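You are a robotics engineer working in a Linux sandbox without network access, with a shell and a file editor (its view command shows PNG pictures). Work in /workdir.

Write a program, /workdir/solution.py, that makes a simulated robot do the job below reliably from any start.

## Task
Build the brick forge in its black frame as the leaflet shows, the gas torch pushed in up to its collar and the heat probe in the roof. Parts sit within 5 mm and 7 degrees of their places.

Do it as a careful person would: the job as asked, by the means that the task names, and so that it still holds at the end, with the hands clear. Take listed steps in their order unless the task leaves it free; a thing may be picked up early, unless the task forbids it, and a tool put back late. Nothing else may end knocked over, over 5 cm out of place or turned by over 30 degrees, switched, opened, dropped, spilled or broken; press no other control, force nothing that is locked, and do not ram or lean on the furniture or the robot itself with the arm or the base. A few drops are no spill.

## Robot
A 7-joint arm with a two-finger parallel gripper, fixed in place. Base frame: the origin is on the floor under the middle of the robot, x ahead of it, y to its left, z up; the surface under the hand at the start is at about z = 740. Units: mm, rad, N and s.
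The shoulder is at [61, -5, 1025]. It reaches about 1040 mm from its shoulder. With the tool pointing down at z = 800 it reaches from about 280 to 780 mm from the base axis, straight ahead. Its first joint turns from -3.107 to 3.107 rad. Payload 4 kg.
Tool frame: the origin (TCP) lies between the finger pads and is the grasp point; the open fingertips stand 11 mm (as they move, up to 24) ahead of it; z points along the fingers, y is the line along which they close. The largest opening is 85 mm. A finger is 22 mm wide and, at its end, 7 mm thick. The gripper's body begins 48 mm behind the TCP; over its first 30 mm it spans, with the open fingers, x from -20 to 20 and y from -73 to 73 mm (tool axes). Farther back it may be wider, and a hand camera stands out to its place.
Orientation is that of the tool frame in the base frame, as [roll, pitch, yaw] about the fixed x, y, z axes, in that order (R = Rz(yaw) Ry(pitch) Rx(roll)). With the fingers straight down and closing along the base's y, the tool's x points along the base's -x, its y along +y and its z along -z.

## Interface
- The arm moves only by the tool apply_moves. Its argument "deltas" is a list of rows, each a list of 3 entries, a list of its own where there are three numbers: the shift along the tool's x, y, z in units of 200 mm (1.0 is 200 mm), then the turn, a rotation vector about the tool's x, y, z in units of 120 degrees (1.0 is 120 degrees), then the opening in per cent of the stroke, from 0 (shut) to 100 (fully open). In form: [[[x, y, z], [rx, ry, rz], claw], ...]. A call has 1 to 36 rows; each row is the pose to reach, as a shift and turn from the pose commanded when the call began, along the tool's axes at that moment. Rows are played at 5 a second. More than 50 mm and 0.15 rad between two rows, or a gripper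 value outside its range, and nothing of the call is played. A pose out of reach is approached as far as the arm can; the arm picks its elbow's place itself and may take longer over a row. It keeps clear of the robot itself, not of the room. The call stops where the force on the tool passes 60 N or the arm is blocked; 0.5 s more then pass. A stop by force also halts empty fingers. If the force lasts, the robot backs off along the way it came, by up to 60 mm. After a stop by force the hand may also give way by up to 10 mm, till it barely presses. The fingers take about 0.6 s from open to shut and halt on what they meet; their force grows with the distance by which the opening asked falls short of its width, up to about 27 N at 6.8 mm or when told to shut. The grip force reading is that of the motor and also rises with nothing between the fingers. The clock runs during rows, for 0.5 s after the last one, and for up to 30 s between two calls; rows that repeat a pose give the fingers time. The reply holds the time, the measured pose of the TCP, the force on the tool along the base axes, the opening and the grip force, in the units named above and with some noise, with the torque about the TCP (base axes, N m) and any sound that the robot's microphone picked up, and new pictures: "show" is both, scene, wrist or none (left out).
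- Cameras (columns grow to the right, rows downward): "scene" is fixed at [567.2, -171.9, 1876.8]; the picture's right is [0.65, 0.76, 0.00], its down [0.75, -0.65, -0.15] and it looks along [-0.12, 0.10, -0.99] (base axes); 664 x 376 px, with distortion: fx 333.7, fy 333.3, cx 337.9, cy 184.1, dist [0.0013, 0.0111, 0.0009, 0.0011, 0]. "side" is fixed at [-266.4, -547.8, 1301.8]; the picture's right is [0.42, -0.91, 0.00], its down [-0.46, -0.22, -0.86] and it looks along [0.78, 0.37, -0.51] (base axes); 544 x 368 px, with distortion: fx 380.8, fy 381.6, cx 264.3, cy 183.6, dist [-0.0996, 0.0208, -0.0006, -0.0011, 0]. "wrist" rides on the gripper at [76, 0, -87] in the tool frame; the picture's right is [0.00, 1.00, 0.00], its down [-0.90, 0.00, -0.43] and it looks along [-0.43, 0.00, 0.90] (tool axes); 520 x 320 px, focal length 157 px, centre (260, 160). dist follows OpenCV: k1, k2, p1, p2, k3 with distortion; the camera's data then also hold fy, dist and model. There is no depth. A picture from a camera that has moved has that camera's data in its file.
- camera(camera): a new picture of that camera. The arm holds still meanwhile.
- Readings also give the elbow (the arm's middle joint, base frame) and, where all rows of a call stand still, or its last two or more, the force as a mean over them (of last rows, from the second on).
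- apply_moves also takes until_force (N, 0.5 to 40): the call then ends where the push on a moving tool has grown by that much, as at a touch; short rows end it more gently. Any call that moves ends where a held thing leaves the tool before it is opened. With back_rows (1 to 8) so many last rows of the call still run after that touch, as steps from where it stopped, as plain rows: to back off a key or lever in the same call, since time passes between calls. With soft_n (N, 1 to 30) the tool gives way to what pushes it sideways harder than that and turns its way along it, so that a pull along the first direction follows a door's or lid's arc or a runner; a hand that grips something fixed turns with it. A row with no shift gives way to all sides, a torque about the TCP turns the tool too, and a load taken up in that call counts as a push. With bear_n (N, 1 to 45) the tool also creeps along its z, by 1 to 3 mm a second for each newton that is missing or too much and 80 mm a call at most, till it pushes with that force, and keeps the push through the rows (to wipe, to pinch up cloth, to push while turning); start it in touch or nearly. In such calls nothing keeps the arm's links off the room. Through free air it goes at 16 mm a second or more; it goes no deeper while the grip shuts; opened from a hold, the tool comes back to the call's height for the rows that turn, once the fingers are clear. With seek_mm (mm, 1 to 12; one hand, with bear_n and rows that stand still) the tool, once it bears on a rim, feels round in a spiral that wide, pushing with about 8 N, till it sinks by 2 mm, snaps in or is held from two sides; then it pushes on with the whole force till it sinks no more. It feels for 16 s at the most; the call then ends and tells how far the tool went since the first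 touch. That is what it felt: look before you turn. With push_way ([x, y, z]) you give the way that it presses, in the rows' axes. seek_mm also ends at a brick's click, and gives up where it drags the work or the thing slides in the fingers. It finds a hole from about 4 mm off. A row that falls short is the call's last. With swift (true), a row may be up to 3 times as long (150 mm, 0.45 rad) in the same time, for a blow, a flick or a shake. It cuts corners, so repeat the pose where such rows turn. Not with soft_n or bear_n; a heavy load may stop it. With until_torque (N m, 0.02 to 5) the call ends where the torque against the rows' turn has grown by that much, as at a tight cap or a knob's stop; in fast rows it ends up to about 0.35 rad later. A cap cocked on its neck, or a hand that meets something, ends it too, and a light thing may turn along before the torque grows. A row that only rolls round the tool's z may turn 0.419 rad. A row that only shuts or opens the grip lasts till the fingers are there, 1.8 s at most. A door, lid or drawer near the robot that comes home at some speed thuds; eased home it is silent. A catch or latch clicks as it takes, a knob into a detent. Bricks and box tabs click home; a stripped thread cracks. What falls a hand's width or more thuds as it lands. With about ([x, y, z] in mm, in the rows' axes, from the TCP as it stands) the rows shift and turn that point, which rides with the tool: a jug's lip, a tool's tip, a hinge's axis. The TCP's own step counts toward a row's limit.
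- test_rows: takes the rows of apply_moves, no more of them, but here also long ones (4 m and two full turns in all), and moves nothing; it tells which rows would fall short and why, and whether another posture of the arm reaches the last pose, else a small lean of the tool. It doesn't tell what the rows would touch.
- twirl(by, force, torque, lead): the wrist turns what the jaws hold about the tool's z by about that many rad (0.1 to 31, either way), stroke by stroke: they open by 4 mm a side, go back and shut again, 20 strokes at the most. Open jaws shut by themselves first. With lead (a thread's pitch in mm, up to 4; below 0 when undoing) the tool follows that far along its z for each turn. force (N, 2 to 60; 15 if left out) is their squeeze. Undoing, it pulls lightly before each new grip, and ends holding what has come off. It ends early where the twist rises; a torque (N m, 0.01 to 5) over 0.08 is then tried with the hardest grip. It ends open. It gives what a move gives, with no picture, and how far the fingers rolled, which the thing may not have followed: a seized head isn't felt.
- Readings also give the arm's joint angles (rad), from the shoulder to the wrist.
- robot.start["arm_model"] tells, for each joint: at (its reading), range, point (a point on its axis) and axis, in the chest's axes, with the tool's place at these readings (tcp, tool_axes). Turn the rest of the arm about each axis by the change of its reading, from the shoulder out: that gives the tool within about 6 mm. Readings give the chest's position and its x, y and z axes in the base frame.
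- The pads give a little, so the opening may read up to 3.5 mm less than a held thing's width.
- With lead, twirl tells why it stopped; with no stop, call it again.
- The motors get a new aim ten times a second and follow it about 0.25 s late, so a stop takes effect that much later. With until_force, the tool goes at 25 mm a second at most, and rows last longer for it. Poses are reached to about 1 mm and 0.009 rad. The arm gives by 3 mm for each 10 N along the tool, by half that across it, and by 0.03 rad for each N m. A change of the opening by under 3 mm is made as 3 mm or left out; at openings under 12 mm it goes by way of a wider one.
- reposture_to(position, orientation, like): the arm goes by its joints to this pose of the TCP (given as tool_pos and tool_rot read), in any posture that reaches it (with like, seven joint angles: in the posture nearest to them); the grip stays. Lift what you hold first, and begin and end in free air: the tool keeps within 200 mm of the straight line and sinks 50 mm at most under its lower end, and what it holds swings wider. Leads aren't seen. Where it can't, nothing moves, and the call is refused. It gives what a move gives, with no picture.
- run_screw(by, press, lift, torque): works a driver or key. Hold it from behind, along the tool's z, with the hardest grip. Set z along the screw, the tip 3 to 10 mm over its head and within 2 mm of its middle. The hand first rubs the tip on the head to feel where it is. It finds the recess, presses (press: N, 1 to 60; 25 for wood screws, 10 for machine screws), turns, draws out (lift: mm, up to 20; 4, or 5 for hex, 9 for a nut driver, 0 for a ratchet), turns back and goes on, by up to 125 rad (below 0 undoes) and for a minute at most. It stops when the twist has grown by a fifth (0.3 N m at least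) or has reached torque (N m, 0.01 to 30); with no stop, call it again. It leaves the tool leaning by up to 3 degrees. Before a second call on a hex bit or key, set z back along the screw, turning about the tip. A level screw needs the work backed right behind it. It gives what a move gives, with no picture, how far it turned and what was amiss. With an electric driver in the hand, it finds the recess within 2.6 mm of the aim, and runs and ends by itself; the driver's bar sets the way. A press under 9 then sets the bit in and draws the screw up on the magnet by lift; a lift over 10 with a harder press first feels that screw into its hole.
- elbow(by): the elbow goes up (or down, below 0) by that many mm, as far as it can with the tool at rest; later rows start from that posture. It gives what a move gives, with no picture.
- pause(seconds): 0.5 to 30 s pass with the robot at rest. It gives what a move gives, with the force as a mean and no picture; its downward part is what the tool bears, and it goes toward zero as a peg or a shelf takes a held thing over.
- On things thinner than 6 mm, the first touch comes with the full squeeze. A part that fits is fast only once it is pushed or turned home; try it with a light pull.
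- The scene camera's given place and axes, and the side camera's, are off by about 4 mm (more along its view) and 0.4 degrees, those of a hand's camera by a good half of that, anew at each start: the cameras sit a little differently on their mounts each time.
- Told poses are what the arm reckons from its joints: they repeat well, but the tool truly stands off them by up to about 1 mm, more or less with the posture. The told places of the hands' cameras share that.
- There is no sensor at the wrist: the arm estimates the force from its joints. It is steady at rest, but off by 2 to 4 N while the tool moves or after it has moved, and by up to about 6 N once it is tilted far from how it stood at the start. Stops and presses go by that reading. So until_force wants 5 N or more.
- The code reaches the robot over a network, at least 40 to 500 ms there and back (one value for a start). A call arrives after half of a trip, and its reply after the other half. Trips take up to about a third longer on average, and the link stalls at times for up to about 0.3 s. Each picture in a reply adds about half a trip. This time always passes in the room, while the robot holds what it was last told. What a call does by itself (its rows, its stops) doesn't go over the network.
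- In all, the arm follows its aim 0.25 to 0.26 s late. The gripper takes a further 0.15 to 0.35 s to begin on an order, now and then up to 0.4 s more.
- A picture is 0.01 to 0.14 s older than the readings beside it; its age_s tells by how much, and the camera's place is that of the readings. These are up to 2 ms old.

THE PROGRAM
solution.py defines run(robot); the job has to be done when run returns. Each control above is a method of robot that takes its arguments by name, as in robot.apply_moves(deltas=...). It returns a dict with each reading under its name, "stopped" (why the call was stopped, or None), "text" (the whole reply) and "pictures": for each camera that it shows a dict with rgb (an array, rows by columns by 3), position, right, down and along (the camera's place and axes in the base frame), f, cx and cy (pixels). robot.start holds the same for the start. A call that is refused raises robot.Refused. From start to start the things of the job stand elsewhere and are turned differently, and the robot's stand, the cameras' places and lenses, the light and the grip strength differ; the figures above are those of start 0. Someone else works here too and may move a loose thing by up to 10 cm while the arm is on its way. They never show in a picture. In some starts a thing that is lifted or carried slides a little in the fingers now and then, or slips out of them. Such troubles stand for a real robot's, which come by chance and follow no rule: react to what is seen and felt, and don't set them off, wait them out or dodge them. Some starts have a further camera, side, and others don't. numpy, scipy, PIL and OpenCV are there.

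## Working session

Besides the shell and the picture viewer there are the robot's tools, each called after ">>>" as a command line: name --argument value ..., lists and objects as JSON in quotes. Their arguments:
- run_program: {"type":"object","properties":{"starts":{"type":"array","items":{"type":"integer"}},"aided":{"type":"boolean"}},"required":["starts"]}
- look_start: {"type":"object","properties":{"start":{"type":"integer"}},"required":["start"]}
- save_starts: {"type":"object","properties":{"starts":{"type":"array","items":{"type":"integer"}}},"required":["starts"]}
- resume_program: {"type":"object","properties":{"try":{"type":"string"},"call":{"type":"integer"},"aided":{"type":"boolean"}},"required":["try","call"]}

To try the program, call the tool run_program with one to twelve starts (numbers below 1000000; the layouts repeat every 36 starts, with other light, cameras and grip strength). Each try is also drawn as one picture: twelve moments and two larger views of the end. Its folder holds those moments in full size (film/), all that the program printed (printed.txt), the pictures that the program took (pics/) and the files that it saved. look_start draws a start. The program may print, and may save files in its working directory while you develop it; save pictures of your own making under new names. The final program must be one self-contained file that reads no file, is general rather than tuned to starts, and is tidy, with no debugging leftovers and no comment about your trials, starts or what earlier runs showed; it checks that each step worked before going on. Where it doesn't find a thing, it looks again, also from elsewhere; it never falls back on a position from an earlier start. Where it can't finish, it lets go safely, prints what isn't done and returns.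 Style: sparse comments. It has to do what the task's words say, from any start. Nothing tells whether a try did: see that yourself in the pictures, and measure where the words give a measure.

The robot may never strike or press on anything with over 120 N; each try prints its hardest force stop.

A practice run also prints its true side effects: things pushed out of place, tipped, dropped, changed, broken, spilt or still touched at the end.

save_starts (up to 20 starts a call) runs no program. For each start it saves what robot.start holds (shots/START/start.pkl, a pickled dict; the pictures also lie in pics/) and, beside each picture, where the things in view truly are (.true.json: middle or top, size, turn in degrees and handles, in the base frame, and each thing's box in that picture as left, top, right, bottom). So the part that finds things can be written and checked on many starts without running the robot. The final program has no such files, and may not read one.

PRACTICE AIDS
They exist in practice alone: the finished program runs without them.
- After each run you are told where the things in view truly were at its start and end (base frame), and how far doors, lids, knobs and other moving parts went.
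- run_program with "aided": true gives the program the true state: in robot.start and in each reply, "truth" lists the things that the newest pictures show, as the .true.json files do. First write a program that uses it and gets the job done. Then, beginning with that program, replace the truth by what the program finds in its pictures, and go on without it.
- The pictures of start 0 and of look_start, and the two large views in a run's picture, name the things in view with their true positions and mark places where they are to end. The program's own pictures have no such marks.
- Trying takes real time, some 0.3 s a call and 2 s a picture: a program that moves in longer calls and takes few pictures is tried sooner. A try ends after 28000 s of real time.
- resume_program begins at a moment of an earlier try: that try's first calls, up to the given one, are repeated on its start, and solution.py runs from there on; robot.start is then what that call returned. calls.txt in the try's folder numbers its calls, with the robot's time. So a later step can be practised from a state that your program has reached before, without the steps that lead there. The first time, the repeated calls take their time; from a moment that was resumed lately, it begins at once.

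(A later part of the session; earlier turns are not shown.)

```bash
cd /workdir && cat src/h_job.py
```

```text
# ---------------------------------------------------------------- the job

# Camera places over the table: share of its span as seen from the shoulder, distance, and the tool's outward lean.
ROUND = ((0.15, 520, 0.42), (0.5, 520, 0.42), (0.85, 520, 0.42), (0.7, 460, 0.03), (0.3, 460, 0.03))
OTHER_ROUND = ((0.05, 450, 0.2), (0.3, 620, 0.35), (0.5, 400, 0.05), (0.7, 620, 0.35), (0.95, 450, 0.2))


class Job:
    def __init__(self, robot):
        self.arm = Arm(robot)
        self.kin = self.arm.kin
        self.world = self.span = self.home = self.held = self.grip = self.G = self.width = None
        self.stands, self.harmless, self.cleared = [], [], False

    # -------- looking

    def table_span(self):
        """The bearings from the shoulder between which the scene camera shows the table."""
        view = View(self.arm.robot.start["pictures"]["scene"], Camera())
        a, r = np.meshgrid(np.linspace(-1.9, 1.9, 190), np.linspace(450, 750, 30))
        P = np.dstack([r * np.cos(a), r * np.sin(a), 0 * r]) + [*self.kin.shoulder[:2], TABLE]
        view.camera.learn_table([view], P)
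        tone, ok = view.sample(view.tone, P)
        return np.percentile(a[ok & (np.linalg.norm((tone - view.camera.table) * [0.25, 1, 1], axis=2) < 0.12)], [3, 97])

    def look_round(self, places):
        poses = []
        for share, far, lean in places:
            out = heading(np.interp(share, (0, 1), self.span))
            poses.append(self.arm.aimed(far * out + [*self.kin.shoulder[:2], TABLE + 400], np.tan(lean) * out - EZ, out))
        if self.home is None:
            self.home = poses[0]
            self.arm.reposture(self.home)
        views = []
        for T in poses if apart(self.arm.aim, poses[0])[0] < apart(self.arm.aim, poses[-1])[0] else poses[::-1]:
            if self.world is None:
                self.arm.play(self.kin.sweep(self.arm.aim, T), 85)
            else:
                self.travel(T, 85)
            views.append(self.arm.look())
        return views

    def first_survey(self):
        self.span = self.table_span()
        views = self.look_round(ROUND)
        self.arm.camera.learn_table(views, grid(flat(*heading(self.span.mean())[:2] * 550, 0), (300, 300))[::3, ::3])
        for again in (True, False):
            table, half = find_table(views)
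            finder = Finder(views, table, half, [])
            leaflet = finder.fixture(LEAFLET, Boxes([7, 0, 0], [7, 210, 5]), 3, turns=(-0.5, 0.5), colour="steel")
            frame = finder.fixture(FRAME, FRAME.boxes, 8, turns=(0, 2 * np.pi))
            if frame or not again:
                break
            views += self.look_round(OTHER_ROUND)
        if not frame:
            raise Trouble("the frame is not in sight")
        large = [frame] + [t for shape in (WALL, CROWN, ROOF, HEARTH) for t in finder.bricks(shape, 1, 0.5)]
        fit(large, [STANDING] * len(large), views, finder.known, (3, 2, 2, 1.5), calibrate=True)
        self.world = World(self.kin, table, half)
        self.world.frame, self.world.loose = frame, large[1:]
        self.world.fixed = self.stands = [leaflet] if leaflet else []
        self.take_stock(views)
        views += self.measure_frame(views)
        if not self.take_stock(views):
            self.take_stock(views + self.look_round(OTHER_ROUND))

    def measure_frame(self, views):
        """Close views with the hand turned three ways tell the frame's place and the camera's own."""
        world, close = self.world, []
        middle = apply(world.frame.T, (-20, -30, 0))
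        for turn in (-1.8, 0, 1.8):
            x = heading(azimuth(middle - self.kin.shoulder) + turn)
            T = self.arm.aimed(middle + 45 * x + 255 * EZ, -EZ, x)
            if world.reachable([T]):
                self.travel(T)
                close.append(self.arm.look())
        still = [t for t in world.loose if not t.shape.is_round]
        fit([world.frame] + still, [STANDING] * (1 + len(still)), views + close, world.things,
            (3, 2, 1.5, 1.5, 1.2), calibrate=True)
        return close

    def take_stock(self, views):
        """Keeps the loose parts that the views show where they were and seeks the rest; tells whether all are found."""
        world = self.world
        kept = [t for t in world.loose if stays(t, views, world.things)]
        finder = Finder(views, world.table, world.half, world.forge + self.stands + kept)
        for step in world.undone[:1]:
            if step.shape.is_round and finder.missing(step.shape):
                way = step.way(world, step.goals(world)[0])
                finder.best_of([Thing(step.shape, T) for T in through(way[1], way[2:], 9)])
        for shape in PARTS:
            if not shape.is_round:
                finder.bricks(shape, sure=0.7)
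        if not any(t.shape is HOLDER for t in self.stands):
            self.stands += filter(None, [finder.fixture(HOLDER, HOLDER.boxes.pick([0]), 69, (10, 35))])
        for shape in sorted(PARTS, key=lambda s: not s.is_round):
            while finder.missing(shape) and finder.anywhere(shape):
                pass
        world.loose = [t for t in finder.known if t.shape in PARTS and t not in world.forge]
        if not any(t.shape is CRADLE for t in self.stands):
            self.stands += filter(None, [finder.cradle(next((t for t in world.loose if t.shape is TORCH), None))])
        world.fixed, self.cleared = self.stands + finder.leftovers(), False
        for thing in world.loose:
            note_holes(thing, views, world.things)
        return not any(finder.missing(shape) for shape in PARTS)

    def check_placed(self, views):
        """Counts those placed parts as loose again that the views show out of their places."""
        world = self.world
        for step, thing in reversed(list(world.placed.items())):
            if edge_count(thing, views, world.things)[1] < 60 or stays(thing, views, world.things):
                continue
            others, edges = [t for t in world.things if t is not thing], support(thing, views, world.things)
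            found = Finder(views, world.table, world.half, others).best_of([Thing(step.shape, thing.T)])
            if found:
                thing.T = found[0].T if support(found[0], views, others) > edges + 0.15 else thing.T
                displaced = not step.seated(world, thing, 1.0)
            else:
                displaced = edges < 0.3 or edges + agreement(thing, views, others) < 0.95
            if displaced:
                print(f"the {step.name} seems to be out of its place")
                way = step.shape.boxes.along(step.way(world, thing.T))
                if way.gap(world.solid(thing, world.frame, *world.loose)) > -3:
                    del world.placed[step]
                    world.loose.append(thing)

    def survey(self, spot):
        views = self.look_about(spot) + self.look_round(ROUND)
        if np.linalg.norm((spot - self.world.frame.at)[:2]) < 250:
            self.check_placed(views)
        if not self.take_stock(views):
            self.take_stock(views + self.look_round(OTHER_ROUND))

    def look_from(self, eye, target):
        """A view of the target from about the eye's place, if the arm can get there."""
        out = heading(azimuth(eye - self.kin.shoulder))
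        for lean, turn in itertools.product((0, 0.3, 0.55), (0, 0.8, -0.8, 1.6, -1.6, 2.4, -2.4)):
            T = self.arm.aimed(eye, np.tan(lean) * out - EZ, rot(EZ * turn) @ out)
            x, y, z = apply(inv(T @ self.arm.lens), target)
            if abs(x) < 1.1 * z and -0.65 * z < y < 0 and self.world.reachable([T]):
                if hand(85).at(T).gap(self.world.solid()) > 15 and self.world.route(self.arm.aim, T, hand(85), self.world.solid()):
                    self.travel(T, 85)
                    return [self.arm.look()]
        return []

    def look_about(self, point):
        """Close views of the point from three sides."""
        views = []
        for turn in (-2.0, 0, 2.0):
            x = heading(azimuth(point - self.kin.shoulder) + turn)
            for lean in (0, 0.25, 0.5):
                z = np.tan(lean) * heading(azimuth(point - self.kin.shoulder)) - EZ
                T = self.arm.aimed([*(point + 95 * x)[:2], TABLE + 300], z, x)
                if self.world.reachable([T]) and self.world.route(self.arm.aim, T, hand(85), self.world.solid()):
                    self.travel(T, 85)
                    views.append(self.arm.look())
                    break
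        return views

    def wall_for(self, step, walls):
        """Tells the two walls apart by the hole, looking at their sides if need be."""
        sides = list(itertools.product(sorted(walls, key=lambda t: np.linalg.norm(t.at[:2])), (1, -1)))
        while True:
            unsure, sure = sorted(walls, key=lambda t: t.hole[1])
            if sure.hole[1] > 0.25:
                return sure if (sure.hole[0] > 0.17 * sure.hole[1]) == (step is DRILLED) else unsure
            if not sides:
                raise Trouble("the walls cannot be told apart")
            wall, side = sides.pop(0)
            note_holes(wall, self.look_from(wall.at + 150 * side * wall.T[:3, 1] + 190 * EZ, wall.at), self.world.things)

    def part_for(self, step):
        world = self.world
        parts = [t for t in world.loose if t.shape is step.shape]
        if len(parts) < (sum(s.shape is WALL for s in world.undone) if step.shape is WALL else 1):
            raise Trouble(f"the {step.name} is not in sight")
        if step.shape is WALL and len(parts) == 2:
            return self.wall_for(step, parts)
        return min(parts, key=lambda t: np.linalg.norm(t.at - step.goals(world)[0][:3, 3]))

    def confirm(self, thing, view):
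        """Refines a loose thing's place from a close view, and checks that nothing about it has been moved."""
        world, before = self.world, thing.T
        tie = STANDING if world.bed(thing) else spread((6, 6, 0.7), (0.02, 0.02, 0.1))
        fit([thing], [tie], [view], world.things, (8, 5, 3, 2, 1.5))
        if apart(before, thing.T)[0] > 15 or support(thing, [view], world.things) < 0.55 \
                or agreement(thing, [view], world.things) < 0.6:
            thing.T = before
            raise Trouble(f"the {thing.name} is not where it was")
        note_holes(thing, [view], world.things)
        spots = [p for p in strange_spots(view, thing.at, world)
                 if all(np.linalg.norm(p - q) > 30 for q in self.harmless)]
        self.harmless += spots
        if spots:
            raise Trouble(f"something new lies near the {thing.name}")

    def see_held(self, view):
        """Finds how the held thing has slid or swivelled between the fingers; tells whether it could be made out."""
        pad = apply(view.tool, EZ * (fingertip(self.width) - 10))
        self.held.T = view.tool @ inv(self.G)
        seen = track_held(self.held, facing(pad, view.tool[:3, 1], -EZ), view, self.world.things)
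        self.G = inv(self.held.T) @ view.tool
        return seen

    def see_forge(self, view):
        """The arm's own errors change with its posture, so the forge is placed anew in the present view."""
        tie = spread((0.25, 0.25, 0.1), (1e-4, 1e-4, 0.002))
        fit([self.world.forge], [tie], [view], self.world.things, (2.5, 1.5, 1.2))

    # -------- moving

    def body(self, jaws=0):
        """The hand and what it holds, in the tool frame."""
        if self.held:
            return Boxes.join([hand(round(self.width)), self.held.shape.boxes.at(inv(self.G))])
        return hand(round(max(self.arm.opening, jaws)))

    def travel(self, T, jaws=None):
        rows = self.world.route(self.arm.aim, T, self.body(jaws or 0), self.world.solid(self.held))
        if rows is None:
            raise Trouble("no free way for the arm")
        arrived = self.arm.cruise(rows, jaws)
        self.check_hold()
        if not arrived:
            raise Trouble("the arm was stopped on its way")

    def check_hold(self):
        if self.held and self.arm.opening < self.width - 6:
            thing, self.held = self.held, None
            self.world.loose.remove(thing)
            self.arm.grip(self.width)
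            raise Trouble(f"the {thing.name} has slipped out of the fingers")

    def take(self, thing, grip, step):
        """Picks the thing up; tells whether the grip still served once the thing had been seen from close by."""
        arm = self.arm
        for _ in range(3):
            self.travel(grip.approach[-1], 85)
            self.confirm(thing, arm.look())
            grip = self.world.grip_for(thing, step, near=grip.T) or self.world.grip_for(thing, step, TIGHT, near=grip.T)
            if grip is None:
                return False
            far, angle = apart(arm.aim, grip.approach[-1])
            if far < 30 and angle < 0.15:
                break
        self.travel(grip.approach[-1], grip.opening)
        self.world.failed.append(grip.T)
        if not arm.follow(grip.approach[-2::-1] + [grip.T], until_force=8) and apart(arm.T, grip.T)[0] > 3:
            arm.follow([grip.approach[-1]])
            raise Trouble(f"the fingers met something on their way to the {thing.name}")
        arm.grip(0)
        if not -4.5 < arm.opening - grip.width < 3 + 60 * grip.lean:
            arm.grip(grip.opening)
            arm.follow(grip.approach)
            raise Trouble(f"the fingers did not close on the {thing.name}")
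        self.world.failed.pop()
        self.held, self.grip, self.width = thing, grip, grip.width
        self.G = grip.G @ pose(apply(inv(grip.T), arm.T[:3, 3]) * [1, 0, 1])
        arm.follow(grip.lift)
        self.check_hold()
        self.see_held(arm.look())
        return True

    def let_go(self, out):
        self.held = None
        self.arm.grip(self.width + RELEASE)
        self.arm.follow(out)

    def set_aside(self, away=NOTHING):
        """Sets the held thing on the table. One that has swivelled too far is swivelled back by its touch."""
        thing, arm, world = self.held, self.arm, self.world
        for G, avoid in itertools.product((self.G, self.grip.G), (away, NOTHING)):
            place = world.parking(thing, G, self.width, avoid)
            if place:
                break
        else:
            raise Trouble(f"no room to set the {thing.name} down")
        goal, out = place
        upright = G is self.G
        self.travel(world.raised(goal @ G, self.body(), OVERHEAD + 4, 900))
        seen = self.see_held(arm.look())
        T = goal @ (self.G if upright else G)
        if seen and upright:
            arm.follow([shifted(T, 30 * EZ)])
        arm.follow([shifted(T, -(1.5 if seen else 10) * EZ)], until_force=6)
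        self.check_hold()
        thing.T = goal
        self.let_go([shifted(P, arm.aim[:3, 3] - out[0][:3, 3]) for P in out[1:]])

    def seat(self, step):
        """Brings the held part to its place and lets go; tells whether the way it is held allowed that."""
        world, arm, thing = self.world, self.arm, self.held
        plan = world.seating(step, self.G, self.width, world.solid(thing), -1.0)
        if plan is None:
            return False
        goal, axes = plan[1], world.frame.T[:3, :3]
        way = step.way(world, goal @ self.G)
        self.travel(way[0])
        for nudge in step.nudges:
            arm.follow(way[1:2], until_force=9)
            self.check_hold()
            view = arm.look()
            seen = self.see_held(view)
            self.see_forge(view)
            goal = step.nearest(world, goal)
            T = shifted(goal @ self.G, axes @ nudge)
            plan = seen and world.put(step.way(world, T), self.width, world.solid(thing), -1.0)
            if not plan:
                break
            way = step.way(world, T)
            arm.follow(way[1:] + [shifted(way[-1], 1.2 * axes @ step.inward)], until_force=9)
            self.check_hold()
            self.see_held(arm.look())
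            if step.seated(world, thing):
                thing.T = goal
                self.let_go(plan[1])
                return True
            detours = [apart(a, arm.T)[0] + apart(b, arm.T)[0] - apart(a, b)[0] for a, b in zip(way, way[1:])]
            arm.follow(way[max(np.argmin(detours), 1):0:-1], until_force=15)
        arm.follow(way[:1])
        return False

    def see_placed(self, step, thing):
        world, view = self.world, self.arm.look()
        fit([thing], [spread((2, 2, 0.5), (0.01, 0.01, 0.03))], [view], world.things, (4, 3, 2, 1.5))
        if support(thing, [view], world.things) < 0.45:
            raise Trouble(f"the {step.name} is not seen in its place")

    def shove(self, push):
        arm = self.arm
        self.travel(push.down[0], 85)
        self.confirm(push.thing, arm.look())
        arm.grip(0)
        if arm.follow(push.down[1:], until_force=8):
            arm.follow([push.end], until_force=12)
        arm.follow([shifted(T, arm.aim[:3, 3] - push.end[:3, 3]) for T in push.up])
        self.survey(arm.aim[:3, 3])

    def carry_out(self, move):
        if isinstance(move, Push):
            self.shove(move)
        elif self.take(move.thing, move.grip, move.step):
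            if move.step and self.seat(move.step):
                self.see_placed(move.step, move.thing)
            else:
                self.set_aside(move.away)

    def clear_hand(self):
        """Lifts the hand, brings the arm back into its usual posture and sets down what is held."""
        arm = self.arm
        arm.follow(self.world.rise(arm.aim, EZ, self.body()), until_force=15)
        if not arm.in_posture:
            arm.follow([self.world.raised(arm.aim, self.body(), 270, 900)])
            arm.reposture(self.home)
        self.check_hold()
        if self.held:
            self.set_aside()

    def advance(self, step):
        """Counts the step as done if its part is in place, else makes one move toward that."""
        world, part = self.world, self.part_for(step)
        if step.seated(world, part, 0.5):
            world.loose.remove(part)
            world.placed[step] = part
            return
        moves = () if self.cleared else (world.aside(t, NOTHING) for t in world.walled_in(part))
        move = next(filter(None, moves), None)
        self.cleared = move is None
        move = move or world.next_move(step, part)
        if move is None:
            raise Trouble(f"the {step.name} cannot be reached")
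        self.carry_out(move)

    def build(self):
        self.first_survey()
        world, troubled = self.world, False
        moves, troubles = collections.Counter(), collections.Counter()
        while world.undone:
            step = world.undone[0]
            moves[step] += 1
            if moves[step] > 30 or max(troubles.values(), default=0) > 6:
                raise Trouble(f"the {step.name} could not be placed")
            try:
                if troubled:
                    spot = self.arm.aim[:3, 3]
                    self.clear_hand()
                    self.survey(spot)
                    troubled = False
                self.advance(world.undone[0])
                if not world.undone:
                    self.check_placed(self.look_about(world.frame.at))
            except Trouble as trouble:
                print(f"{step.name}: {trouble}")
                troubles[step, str(trouble)] += 1
                troubled = True

    def withdraw(self):
        """Leaves the hand empty and clear of everything."""
        if self.held:
            try:
                self.clear_hand()
            except Trouble:
                if self.held:
                    self.arm.follow([shifted(self.arm.aim, (TABLE - self.arm.aim[2, 3]) * EZ)], until_force=6)
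                    self.let_go([shifted(self.arm.aim, 100 * EZ)])
        if self.world:
            self.travel(self.world.raised(self.arm.aim, self.body(), 280, 480))


def run(robot):
    job = Job(robot)
    for part in (job.build, job.withdraw):
        try:
            part()
        except (Trouble, robot.Refused) as trouble:
            print(f"stopped: {trouble}")
    undone = [step.name for step in (job.world.undone if job.world else STEPS)]
    print("not done: " + ", ".join(undone) if undone else "the forge is built")
```

```bash
cd /workdir && cat src/g_plan.py
```

```text
# ---------------------------------------------------------------- planning

class Step:
    """A part's place in the frame's axes, and the offsets by which it gets there.

    The first offset is above all else, the second is the last one in free air. A part that goes into the part of
    another step, its base, follows that one's shift."""

    def __init__(self, name, shape, place, entry, R=None, base=None):
        self.name, self.shape, self.T, self.base = name, shape, pose(place, R), base
        self.entry = np.array(entry, float)
        self.inward = EY if shape is TORCH else -EZ
        across, size = EZ if shape is TORCH else EY, 3.0 if shape is PROBE else 1.4
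        self.nudges = [size * (a * EX + b * across) for a, b in NUDGES]

    def goals(self, world):
        if self.shape is PROBE:
            turns = [EX * a for a in np.arange(16) * np.pi / 8]
        else:
            turns = [0 * EX] + ([] if self.shape is TORCH else list(np.pi * np.eye(3)))
        T = world.frame.T @ self.T
        if self.base in world.placed:
            T = shifted(T, (world.placed[self.base].at - apply(world.frame.T, self.base.T[:3, 3])) * [1, 1, 0])
        return [T @ pose(R=rot(w)) for w in turns]

    def nearest(self, world, T):
        return min(self.goals(world), key=lambda goal: apart(goal, T)[1])

    def way(self, world, T):
        return [shifted(T, world.frame.T[:3, :3] @ d) for d in self.entry]

    def error(self, world, thing):
        """How far the thing's corners, or the ends of its axis, lie from their places, in the frame's axes."""
        P = np.outer(self.shape.profile[[0, -1], 0], EX) if self.shape.is_round else self.shape.boxes.corners()[0]
        return (apply(thing.T, P) - apply(self.nearest(world, thing.T), P)) @ world.frame.T[:3, :3]

    def seated(self, world, thing, slack=0.0):
        """A part in a hole is held sideways by the hole, so its depth is what counts."""
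        guided = 6 * self.shape.is_round * (1 - np.abs(self.T[:3, 0]))
        return (np.abs(self.error(world, thing)) < SEATED + guided + slack).all()


def wall_step(name, side):
    """In beside the posts' flanges, back to the plate, out to the posts, down."""
    entry = [(-4, -16, 104), (-4, -16, 36), (-3, -15, 23), (0.8, -15, 23), (0.8, 1.2, 23), (0.5, 1, 0)]
    return Step(name, WALL, (0, 44.5 * side, LEDGE + 38), np.multiply(entry, (1, side, 1)))


def roof_step(name, end):
    entry = [(-4, 0, 50), (-4, 0, 26), (-4, 0, 6), (1, 0, 5), (1, 0, 0)]
    return Step(name, ROOF, (52 * end, 0, EAVES + 16), np.multiply(entry, (end, 1, 1)))


def door_step(name, side):
    entry = [(-12, 0, 110), (-7, 0, 30), (0.3, 0, 20), (0.3, 0, 0)]
    return Step(name, DOOR, (-97, 40.5 * side, FLOOR + 41), entry)


NUDGES = ((0, 0), (0, -1), (0, 1), (-1, 0), (1, 0), (0, -2), (0, 2))
EAVES = LEDGE + 76
PLAIN, DRILLED = wall_step("plain wall", 1), wall_step("drilled wall", -1)
MIDDLE = Step("drilled roof brick", CROWN, (0, 0, EAVES + 26), [(0, 0, 64), (0, 0, 42), (0, 0, 0)])
STEPS = [
    Step("hearth slab", HEARTH, (0, 0, FLOOR + 11), [(-4, 0, 110), (-4, 0, 48), (-4, 0, 22), (0.6, 0, 17), (0.6, 0, 0)]),
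    PLAIN, DRILLED,
    Step("back brick", BACK, (60, 0, FLOOR + 51.75), [(-6, 0, 92), (-6, 0, 68), (-5, 0, 6), (0.5, 0, 5), (0.5, 0, 0)]),
    roof_step("back roof brick", 1), roof_step("front roof brick", -1), MIDDLE,
    Step("gas torch", TORCH, (0, -120.5, 58), [(0, -42, 65), (0, -38, 24), (0, -35, 0.5), (0, 0, 0.5)],
         rot(EZ * np.pi / 2), DRILLED),
    Step("heat probe", PROBE, (0, 0, EAVES + 32.5), [(0, 0, 96), (0, 0, 76), (0, 0, 0)], rot(EY * np.pi / 2), MIDDLE),
    door_step("left door", 1), door_step("right door", -1)]
TILTS = [s * t for t in (0, 0.12, 0.24, 0.37, 0.5, 0.65, 0.8, 0.92) for s in {1, -1 if t else 1}]
SEATED = np.array([3.5, 3.5, 2.4])
OVERHEAD = 96.0
WIDEST, RELEASE = 78.0, 10.0
ROOMY, TIGHT = 2.5, 0.5
NOTHING = Boxes([], [])


def levelled(T):
    """The same pose of a turned shape, rolled so that its y axis lies level."""
    y = np.cross(EZ, T[:3, 0]) if abs(T[2, 0]) < 0.98 else T[:3, 1]
    return facing(T[:3, 3], np.cross(T[:3, 0], y), T[:3, 0])


def holds(thing):
    """Where the pads may take the thing: point, closing axis, top, how far the tips pass the point, width, cost."""
    if thing.shape is TORCH:
        spots = [(x, 21, abs(x - 26) / 40) for x in (30, 36, 23, 10, -8, -28)] + [(76, 25, 2.5)]
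        return [(EX * x, EY, EZ, d, w, c + (13 - d) / 16) for x, w, c in spots for d in (13, 9, 5)]
    if thing.shape is PROBE:
        spots = ((-35.5, 28, 0), (-4, 10, 2.5), (10, 10, 3), (24, 10, 4))
        return [(EX * x, EY, EZ, d, w, c + (9 - d) / 8) for x, w, c in spots for d in (9, 6, 4)]
    h, axes, found = thing.shape.boxes.h[0], np.eye(3), []
    k = np.abs(thing.T[2, :3]).argmax()
    top = axes[k] * np.sign(thing.T[2, k])
    for j in (j for j in range(3) if j != k and h[j] < WIDEST / 2):
        i = 3 - j - k
        for shift, depth in itertools.product((0, -5, 5, -14, 14, -26, 26, -42, 42), (28, 20, 14, 10)):
            if abs(shift) < max(h[i] - 10, 6) and depth < 2 * h[k]:
                cost = abs(shift) / 18 + (shift / 30) ** 2 + 12 / depth + (depth < 12) + (h[j] > h[i]) * 0.1
                found.append((axes[i] * shift + top * (h[k] - depth / 2), axes[j], top, depth / 2, 2 * h[j], cost))
    return found


def turns_needed(shape, T):
    """How many quarter turns in the hand, each about the line along which the fingers close, set a brick upright."""
    k = np.abs(T[2, :3]).argmax()
    return 0 if shape.is_round or k == 2 else 1 if shape.boxes.h[0][1 - k] < WIDEST / 2 else 2


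class Grip:
    """G is the tool in the thing's axes, T the tool at the pick. A leaning pick tips the thing into line with it."""

    def __init__(self, G, T, width, cost, lean):
        self.G, self.T, self.width, self.cost, self.lean = G, T, width, cost, lean
        self.opening = self.approach = self.lift = None


# A move with no step sets the thing aside, away from some boxes.
Move = collections.namedtuple("Move", "thing grip step away")
Push = collections.namedtuple("Push", "thing down end up")


class World:
    def __init__(self, kin, table, half):
        self.kin, self.table, self.half = kin, table, half
        self.frame, self.fixed, self.loose, self.placed, self.failed = None, [], [], {}, []
        x, y = half + 20
        self.top = Boxes.spans([(-x, x, -y, y, -50, 0)]).at(table)
        self.overhead = Boxes.spans([(-x, x, -y, y, 0, OVERHEAD - 12)]).at(table)
        self.room = Boxes.join([
            Boxes.spans(mirrored([(-x, x, y, y + 50, 0, 900)]) + [(x, x + 50, -y, y, 0, 900)]).at(table),
            Boxes.spans([(-65, 65, -65, 65, 0, 360)]).at(flat(*kin.shoulder[:2], 0))])

    @property
    def forge(self):
        return [self.frame, *self.placed.values()]

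    @property
    def things(self):
        return self.forge + self.fixed + self.loose

    @property
    def undone(self):
        return [step for step in STEPS if step not in self.placed]

    def solid(self, *without):
        return Boxes.join([self.room] + [t.boxes for t in self.things if t not in without])

    def bed(self, thing):
        """Sets a thing that lies nearly at rest exactly on the table or in its stand; tells whether it does."""
        T = levelled(thing.T) if thing.shape.is_round else thing.T
        stands = [t for t in self.fixed if t.shape is CRADLE and np.hypot(*(t.at - thing.at)[:2]) < 15]
        play = 3.5 if thing.boxes.gap(self.solid(thing, *stands)) > 1 else 0.5
        for rest in [pose(CRADLED * EZ)] if stands else thing.shape.rests:
            up = T[:3, :3] @ rest[2, :3]
            if np.linalg.norm(up - EZ) < 0.025 * play and abs(T[2, 3] - TABLE - rest[2, 3]) < play:
                thing.T = shifted(turned(T, np.cross(up, EZ)), (TABLE + rest[2, 3] - T[2, 3]) * EZ)
                return True
        return False

    def reachable(self, poses):
        return all(self.kin.ease(T) > 0 for T in poses)

    def route(self, A, B, body, solid):
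        """Rows from A to B that keep the body clear of everything; None where there are none."""
        need, wide = min(12, body.along([A, B]).gap(solid) - 1.5), Boxes.join([solid, self.overhead])
        for level, far in ((0, 900), (135, 900), (180, 900), (135, 600), (200, 900), (200, 560), (240, 520), (300, 480)):
            up, down = (self.climb(T, body, level, far) for T in (A, B))
            rows = through(A, up) + self.kin.sweep(up[-1], down[-1]) + through(down[-1], down[::-1] + [B])
            poses = through(A, rows, 20)
            midway = [T for T in poses if all(np.hypot(*(T - E)[:2, 3]) > 30 or apart(T, E)[1] > 0.35 for E in (A, B))]
            if all(self.kin.ease(T) > -0.06 for T in (up[-1], down[-1])) and body.along(midway).gap(wide) > 12 \
                    and body.along(poses).gap(solid) > need:
                return rows
        return None

    def climb(self, T, body, level, far):
        """Poses that lift the body to that level, as straight as the arm can, and then draw it in."""
        levels = np.arange(body.at(T).corners()[..., 2].min() - TABLE + 33, level + 32, 33).clip(max=level)
        return [self.raised(T, body, h, 900) for h in levels] + [self.raised(T, body, level, far)]

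    def raised(self, T, body, level, far):
        """The pose with the body lifted to that level; where the wrist cannot follow, the whole arm swings up."""
        out = (T[:3, 3] - self.kin.shoulder) * [1, 1, 0]
        up = max(0, TABLE + level - body.at(T).corners()[..., 2].min())
        lifted = self.kin.within(shifted(T, up * EZ - unit(out) * max(0, np.linalg.norm(out) - far)))
        if self.kin.ease(lifted) > -0.06:
            return lifted
        return turned(T, np.cross(out, EZ) * up / (out @ out), self.kin.shoulder)

    def grips(self, thing):
        """All ways to take the thing from above, the most promising first."""
        is_round = thing.shape.is_round
        if is_round:
            thing.T = levelled(thing.T)
        leans = (0, 0.2, -0.2, 0.4, -0.4, 0.6, -0.6) if is_round else (0, 0.08, 0.15, 0.22, 0.3, 0.38, 0.46, -0.2, -0.4)
        if is_round and abs(thing.T[2, 0]) > 0.7:
            leans = np.arange(-5, 7) * np.pi / 6
        outward, options = heading(azimuth(thing.at - self.kin.shoulder)), []
        for p, axis, top, beyond, width, cost in holds(thing):
            along, about = np.cross(axis, top), apply(thing.T, p)
            hinge = thing.T[:3, :3] @ along
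            hinge = hinge * (1 if is_round or np.cross(hinge, -EZ) @ outward > 0 else -1)
            turns = [turned(np.eye(4), hinge * lean, about) @ thing.T for lean in leans]
            for tilt in TILTS:
                z = along * np.sin(tilt) - top * np.cos(tilt)
                G = facing(p + z * (beyond - fingertip(width)), z, np.cross(axis, z))
                for G in (G, G * [-1, -1, 1, 1]):
                    base = cost + 2.5 * thing.shape.end_on(apply(G, EYE))
                    for lean, turn in zip(leans, turns):
                        T, lean = turn @ G, 0 if is_round else abs(lean)
                        if T[2, 2] < -0.55:
                            options.append(Grip(G, T, width, base + 8 * lean + (lean > 0) + 3 * (1 + T[2, 2]), lean))
        return sorted(options, key=lambda g: g.cost)

    def rise(self, T, way, body):
        """Poses that lead from T along the way till the body is above all loose things."""
        far = max(45, (TABLE + OVERHEAD + 4 - body.at(T).corners()[..., 2].min()) / way[2])
        return [self.kin.within(shifted(T, way * s)) for s in np.linspace(0, far, int(far / 14) + 2)[1:]]

    def pick(self, thing, grip, solid, margin):
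        """Finds the grip its opening and its ways in and out. Gives the cost of their tightness, or None."""
        shut = hand(round(grip.width))
        own = thing.shape.boxes.at(inv(grip.G))
        if shut.at(grip.T).gap(self.top) < 1.5 or shut.grown(-0.6).gap(own) < -0.5 * thing.shape.is_round:
            return None
        if shut.at(grip.T).gap(solid) < margin + 0.5:
            return None
        options = []
        for spare in (26, 18, 12, 8):
            opening = min(85, round(grip.width + spare))
            body = hand(opening)
            if body.at(grip.T).gap(self.top) < 1.5:
                continue
            for way in (-grip.T[:3, 2], EZ):
                path = self.rise(grip.T, way, body)
                swept = Boxes.join([body.along([grip.T, *path]), shut.at(grip.T)])
                gap = min(swept.gap(solid), 1.5 * body.along([grip.T, *path]).gap(thing.boxes))
                if gap > margin and self.reachable(path[-1:]):
                    options.append((5 / (gap + 0.7) - 0.001 * spare, opening, path))
                if gap > 8 or grip.T[2, 2] < -0.999:
                    break
            if options and options[-1][0] < 0.4:
                break
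        if not options:
            return None
        cost, grip.opening, grip.approach = min(options, key=lambda o: o[0])
        stuck = thing.shape is TORCH and DRILLED in self.placed and thing.boxes.gap(self.placed[DRILLED].boxes) < 1
        drawn = [shifted(grip.T, -40 * stuck * thing.T[:3, 0])]
        for way in (EZ, -grip.T[:3, 2]):
            path = self.rise(drawn[0], way, Boxes.join([shut, own]))
            grip.lift = drawn * int(stuck) + path
            if self.reachable(path[-1:]) and shut.along(grip.lift).gap(solid) > margin - 0.5 \
                    and own.along(path).gap(solid) > min(0.5, thing.boxes.gap(solid) - 1):
                return cost
        return None

    def put(self, way, width, solid, margin=1.5):
        """The cost of the hand's taking this way in and its way out again, or None."""
        end = way[-1]
        if end[2, 2] > -0.55 or not self.reachable([end, way[0]]):
            return None
        body = hand(min(85, round(width + RELEASE)))
        swept = Boxes.join([hand(round(width)).along(through(way[0], way, 15)), body.at(end)])
        gap = min(swept.gap(solid), swept.gap(self.top))
        if gap < margin:
            return None
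        for out in (-end[:3, 2], EZ):
            path = self.rise(end, out, body)
            if body.along(path).gap(solid) > margin and self.reachable(path[-1:]):
                return 3 / max(gap, 0.5) + 3 * (1 + end[2, 2]) + 2 * max(0, 0.3 - self.kin.ease(end)), path
        return None

    def seating(self, step, G, width, solid, margin):
        """The best of the step's goals for a thing held by G, as (cost, goal, way out), or None."""
        options = []
        for goal in step.goals(self):
            result = self.put(step.way(self, goal @ G), width, solid, margin)
            if result:
                options.append((result[0], goal, result[1]))
        return min(options, key=lambda o: o[0], default=None)

    def grip_for(self, thing, step, margin=ROOMY, solid=None, near=None):
        """The best grip for the step, or with no step for setting the thing aside; None where there is none."""
        solid = solid or self.solid(thing)
        if step and turns_needed(thing.shape, thing.T):
            return None
        best, least, sequels, stop = None, np.inf, {}, np.inf
        for grip in self.grips(thing):
            if grip.cost > min(least - 0.6, stop):
                break
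            ease, key = self.kin.ease(grip.T), id(grip.G)
            if not step and key not in sequels:
                sequels[key] = self.resting(thing, grip.G, grip.width)
            if ease <= 0 or not sequels.get(key, True) or grip.cost + sequels.get(key, [0])[0] > least:
                continue
            tightness = self.pick(thing, grip, solid, margin)
            if tightness is None:
                continue
            if key not in sequels:
                sequels[key] = self.seating(step, grip.G, grip.width, solid, 0.6 * margin)
            if sequels[key]:
                failures = sum(np.less(apart(T, grip.T), (12, 0.2)).all() for T in self.failed)
                cost = grip.cost + tightness + 2 * max(0, 0.3 - ease) + sequels[key][0] + 2 * failures
                if near is not None:
                    cost += 0.4 * min(1.0, apart(near, grip.T)[1] * 5)
                if cost < least:
                    best, least = grip, cost
                    stop = min(stop, grip.cost + 1.2 + tightness) if step and not failures else stop
        return best

    def resting(self, thing, G, width):
        """How a thing held by G is best set on the table, as (cost, pose): upright, else turned a step that way."""
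        options, aim = [], max(turns_needed(thing.shape, thing.T) - 1, 0)
        for T in thing.shape.rests:
            tool = T @ G
            if tool[2, 2] < -0.55 and hand(round(width)).at(tool).corners()[..., 2].min() > 1.5:
                options.append((3 * (1 + tool[2, 2]) + 10 * (turns_needed(thing.shape, T) - aim), T))
        return min(options, key=lambda o: o[0], default=None)

    def parking(self, thing, G, width, away):
        """A free place on the table for the held thing, away from those boxes and easy to take from: (goal, way out)."""
        rest, solid = self.resting(thing, G, width), self.solid(thing)
        if rest is None:
            return None
        P = grid(self.table, self.half)[::3, ::3]
        site = Boxes.spans([(-190, 120, -110, 110, 0, 50), (-60, 60, -270, 0, 0, 50)]).at(self.frame.T)
        crowd = Boxes.join([solid, site, away])
        room = np.array([crowd.distance(row + 15 * EZ) for row in P])
        room = np.minimum(room, (self.half - np.abs(apply(inv(self.table), P)[..., :2])).min(2))
        far = np.linalg.norm((P - self.kin.shoulder)[..., :2], axis=2)
        outline = thing.shape.boxes.at(rest[1]).corners().reshape(-1, 3)
        outline = np.concatenate([outline * f for f in (1, 0.5, 0)])
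        options = []
        for i, j in zip(*np.nonzero((room > 45) & (far > 300) & (far < 660))):
            for yaw in np.arange(8) * np.pi / 4 if i % 2 == j % 2 == 0 else ():
                T = flat(*P[i, j, :2], azimuth(P[i, j] - self.kin.shoulder) + yaw)
                u, v = np.round(apply(inv(self.table) @ T, outline)[:, :2] / (3 * CELL) + np.divide(room.shape, 2)).T
                gap = room[np.int32(u.clip(0, len(room) - 1)), np.int32(v.clip(0, room.shape[1] - 1))].min()
                cost = 60 / max(gap, 1) + abs(far[i, j] - 480) / 150 + np.linalg.norm(P[i, j] - thing.at) / 600
                if gap > 22:
                    options.append((cost, T @ rest[1]))
        turns = turns_needed(thing.shape, rest[1])
        step = next((s for s in self.undone if s.shape is thing.shape and not turns), None)
        found = []
        for _, goal in sorted(options, key=lambda o: o[0])[:200]:
            result = self.put([shifted(goal @ G, EZ * (OVERHEAD + 4)), goal @ G], width, solid)
            if result and result[0] < 2.5 + 3 * (1 + (rest[1] @ G)[2, 2]):
                found.append((goal, result[1]))
                twin = Thing(thing.shape, goal)
                grip = self.grip_for(twin, step, solid=solid)
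                if grip and (step or self.resting(twin, grip.G, grip.width)[0] < 5):
                    return found[-1]
                if len(found) > 5:
                    break
        return found[0] if found else None

    def hinders(self, step, thing):
        """The loose things that keep the thing from being brought to the step's place."""
        goal = Thing(step.shape, step.goals(self)[0])
        path = step.shape.boxes.along(through(goal.T, step.way(self, goal.T)[::-1], 15))
        near = sorted((t for t in self.loose if t is not thing and t.boxes.distance(goal.at)[0] < 220),
                      key=lambda t: t.boxes.distance(goal.at)[0])
        chamber = Boxes.spans([(-114, 77, -61, 61, 0, 150)]).at(self.frame.T)
        inside = [t for t in near if t.boxes.gap(path) < 4 or t.boxes.gap(chamber) < -1]
        if inside:
            return inside
        tools = {id(g.G): g for g in self.grips(goal)[:600]}.values()
        for count in range(len(near) + 1):
            solid = self.solid(thing, *near[:count])
            if any(self.seating(step, g.G, g.width, solid, 0.6 * ROOMY) for g in tools):
                return near[count - 1:count] if count else []
        return []

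    def walled_in(self, part):
        """The loose things, but for that part, that the growing forge would put out of the hand's reach."""
        found = []
        for thing in self.loose:
            last = max(k for k, step in enumerate(STEPS) if step.shape is thing.shape)
            if thing is not part and thing.boxes.distance(self.frame.at)[0] < 200 and last:
                built = [s.shape.boxes.at(self.frame.T @ s.T) for s in STEPS[:last]]
                solid = Boxes.join([self.solid(*self.loose)] + built)
                if not self.grip_for(thing, None, solid=solid):
                    found.append(thing)
        return found

    def next_move(self, step, thing):
        """What to carry next for the step's sake; None where nothing helps."""
        place = step.shape.boxes.at(step.goals(self)[0]).grown(70)
        for other in self.hinders(step, thing):
            move = self.aside(other, place)
            if move:
                return move
        grip = self.grip_for(thing, step)
        return Move(thing, grip, step, NOTHING) if grip else self.aside(thing, NOTHING)

    def aside(self, thing, away, waiting=()):
        """The move that sets the thing aside, or first a neighbour that is in the hand's way, or else a push."""
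        grip = self.grip_for(thing, None)
        if grip is None and len(waiting) < 2:
            bare = self.solid(*self.loose)
            grip = self.grip_for(thing, None, solid=bare) or self.grip_for(thing, None, TIGHT, bare)
            if grip:
                swept = hand(grip.opening).along([grip.T, *grip.approach, *grip.lift])
                swept = Boxes.join([swept, thing.shape.boxes.at(inv(grip.G)).along(grip.lift)])
                for other in sorted(self.loose, key=lambda t: t.boxes.gap(swept)):
                    if other is not thing and other not in waiting and other.boxes.gap(swept) < ROOMY + 1:
                        move = self.aside(other, Boxes.join([away, thing.boxes.grown(60)]), (*waiting, thing))
                        if move:
                            return move
                grip = self.grip_for(thing, None, TIGHT)
        return Move(thing, grip, None, away) if grip else self.push(thing)

    def push(self, thing):
        """A push with shut fingers that slides the thing out to where it can be taken; None where there is none."""
        solid, size = self.solid(thing), np.ptp(thing.shape.boxes.corners(), axis=(0, 1))
        length = max((thing.T[:3, :3] * size).T, key=lambda v: np.hypot(*v[:2]))
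        for turn, far in itertools.product((0, 4, 2, 6, 1, 3, 5, 7), (45, 80, 120)):
            way = heading(azimuth(length) + turn * np.pi / 4)
            twin = Thing(thing.shape, shifted(thing.T, far * way))
            if thing.shape.boxes.along(between(thing.T, twin.T, 8)).gap(solid) > min(1, thing.boxes.gap(solid) - 1) \
                    and (np.abs(apply(inv(self.table), twin.at)[:2]) < self.half - 50).all() \
                    and self.grip_for(twin, None, 2 * ROOMY, solid):
                push = self.stroke(thing, way, far, Boxes.join([solid, self.top]))
                if push:
                    return push
        return None

    def stroke(self, thing, way, far, solid):
        """The fingers' way down behind the thing, on with it so far, and up again."""
        body, side, corners = hand(0), np.cross(EZ, way), thing.boxes.corners()
        tip = np.r_[thing.at[:2], max(corners[..., 2].min(), TABLE) + 9] + way * ((corners - thing.at) @ way).min()
        slants = itertools.product((0, -0.3, 0.3, 0.7), (0, 0.15, -0.15, 0.35, -0.35, 0.6, -0.6), (0, 0.2, -0.2))
        for (ahead, across, off), x in itertools.product(sorted(slants, key=np.linalg.norm), (side, -side, way, -way)):
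            z = unit(ahead * way + across * side - EZ)
            poses = (facing(tip + 45 * off * side - back * way - fingertip(0) * z, z, x) for back in range(12, 90, 3))
            T = next((T for T in poses if body.at(T).gap(thing.boxes) > 4), None)
            if T is None or not self.reachable([T]) or body.at(T).gap(solid) < 2:
                continue
            end, back = shifted(T, (far + 6) * way), shifted(T, far * way)
            down, up = self.rise(T, EZ, body)[::-1] + [T], [back] + self.rise(back, EZ, body)
            if self.reachable([down[0], end, up[-1]]) and body.along(down).gap(thing.boxes) > 3 \
                    and body.along(down + between(T, end, 10) + up).gap(solid) > 2:
                return Push(thing, down, end, up)
        return None
```

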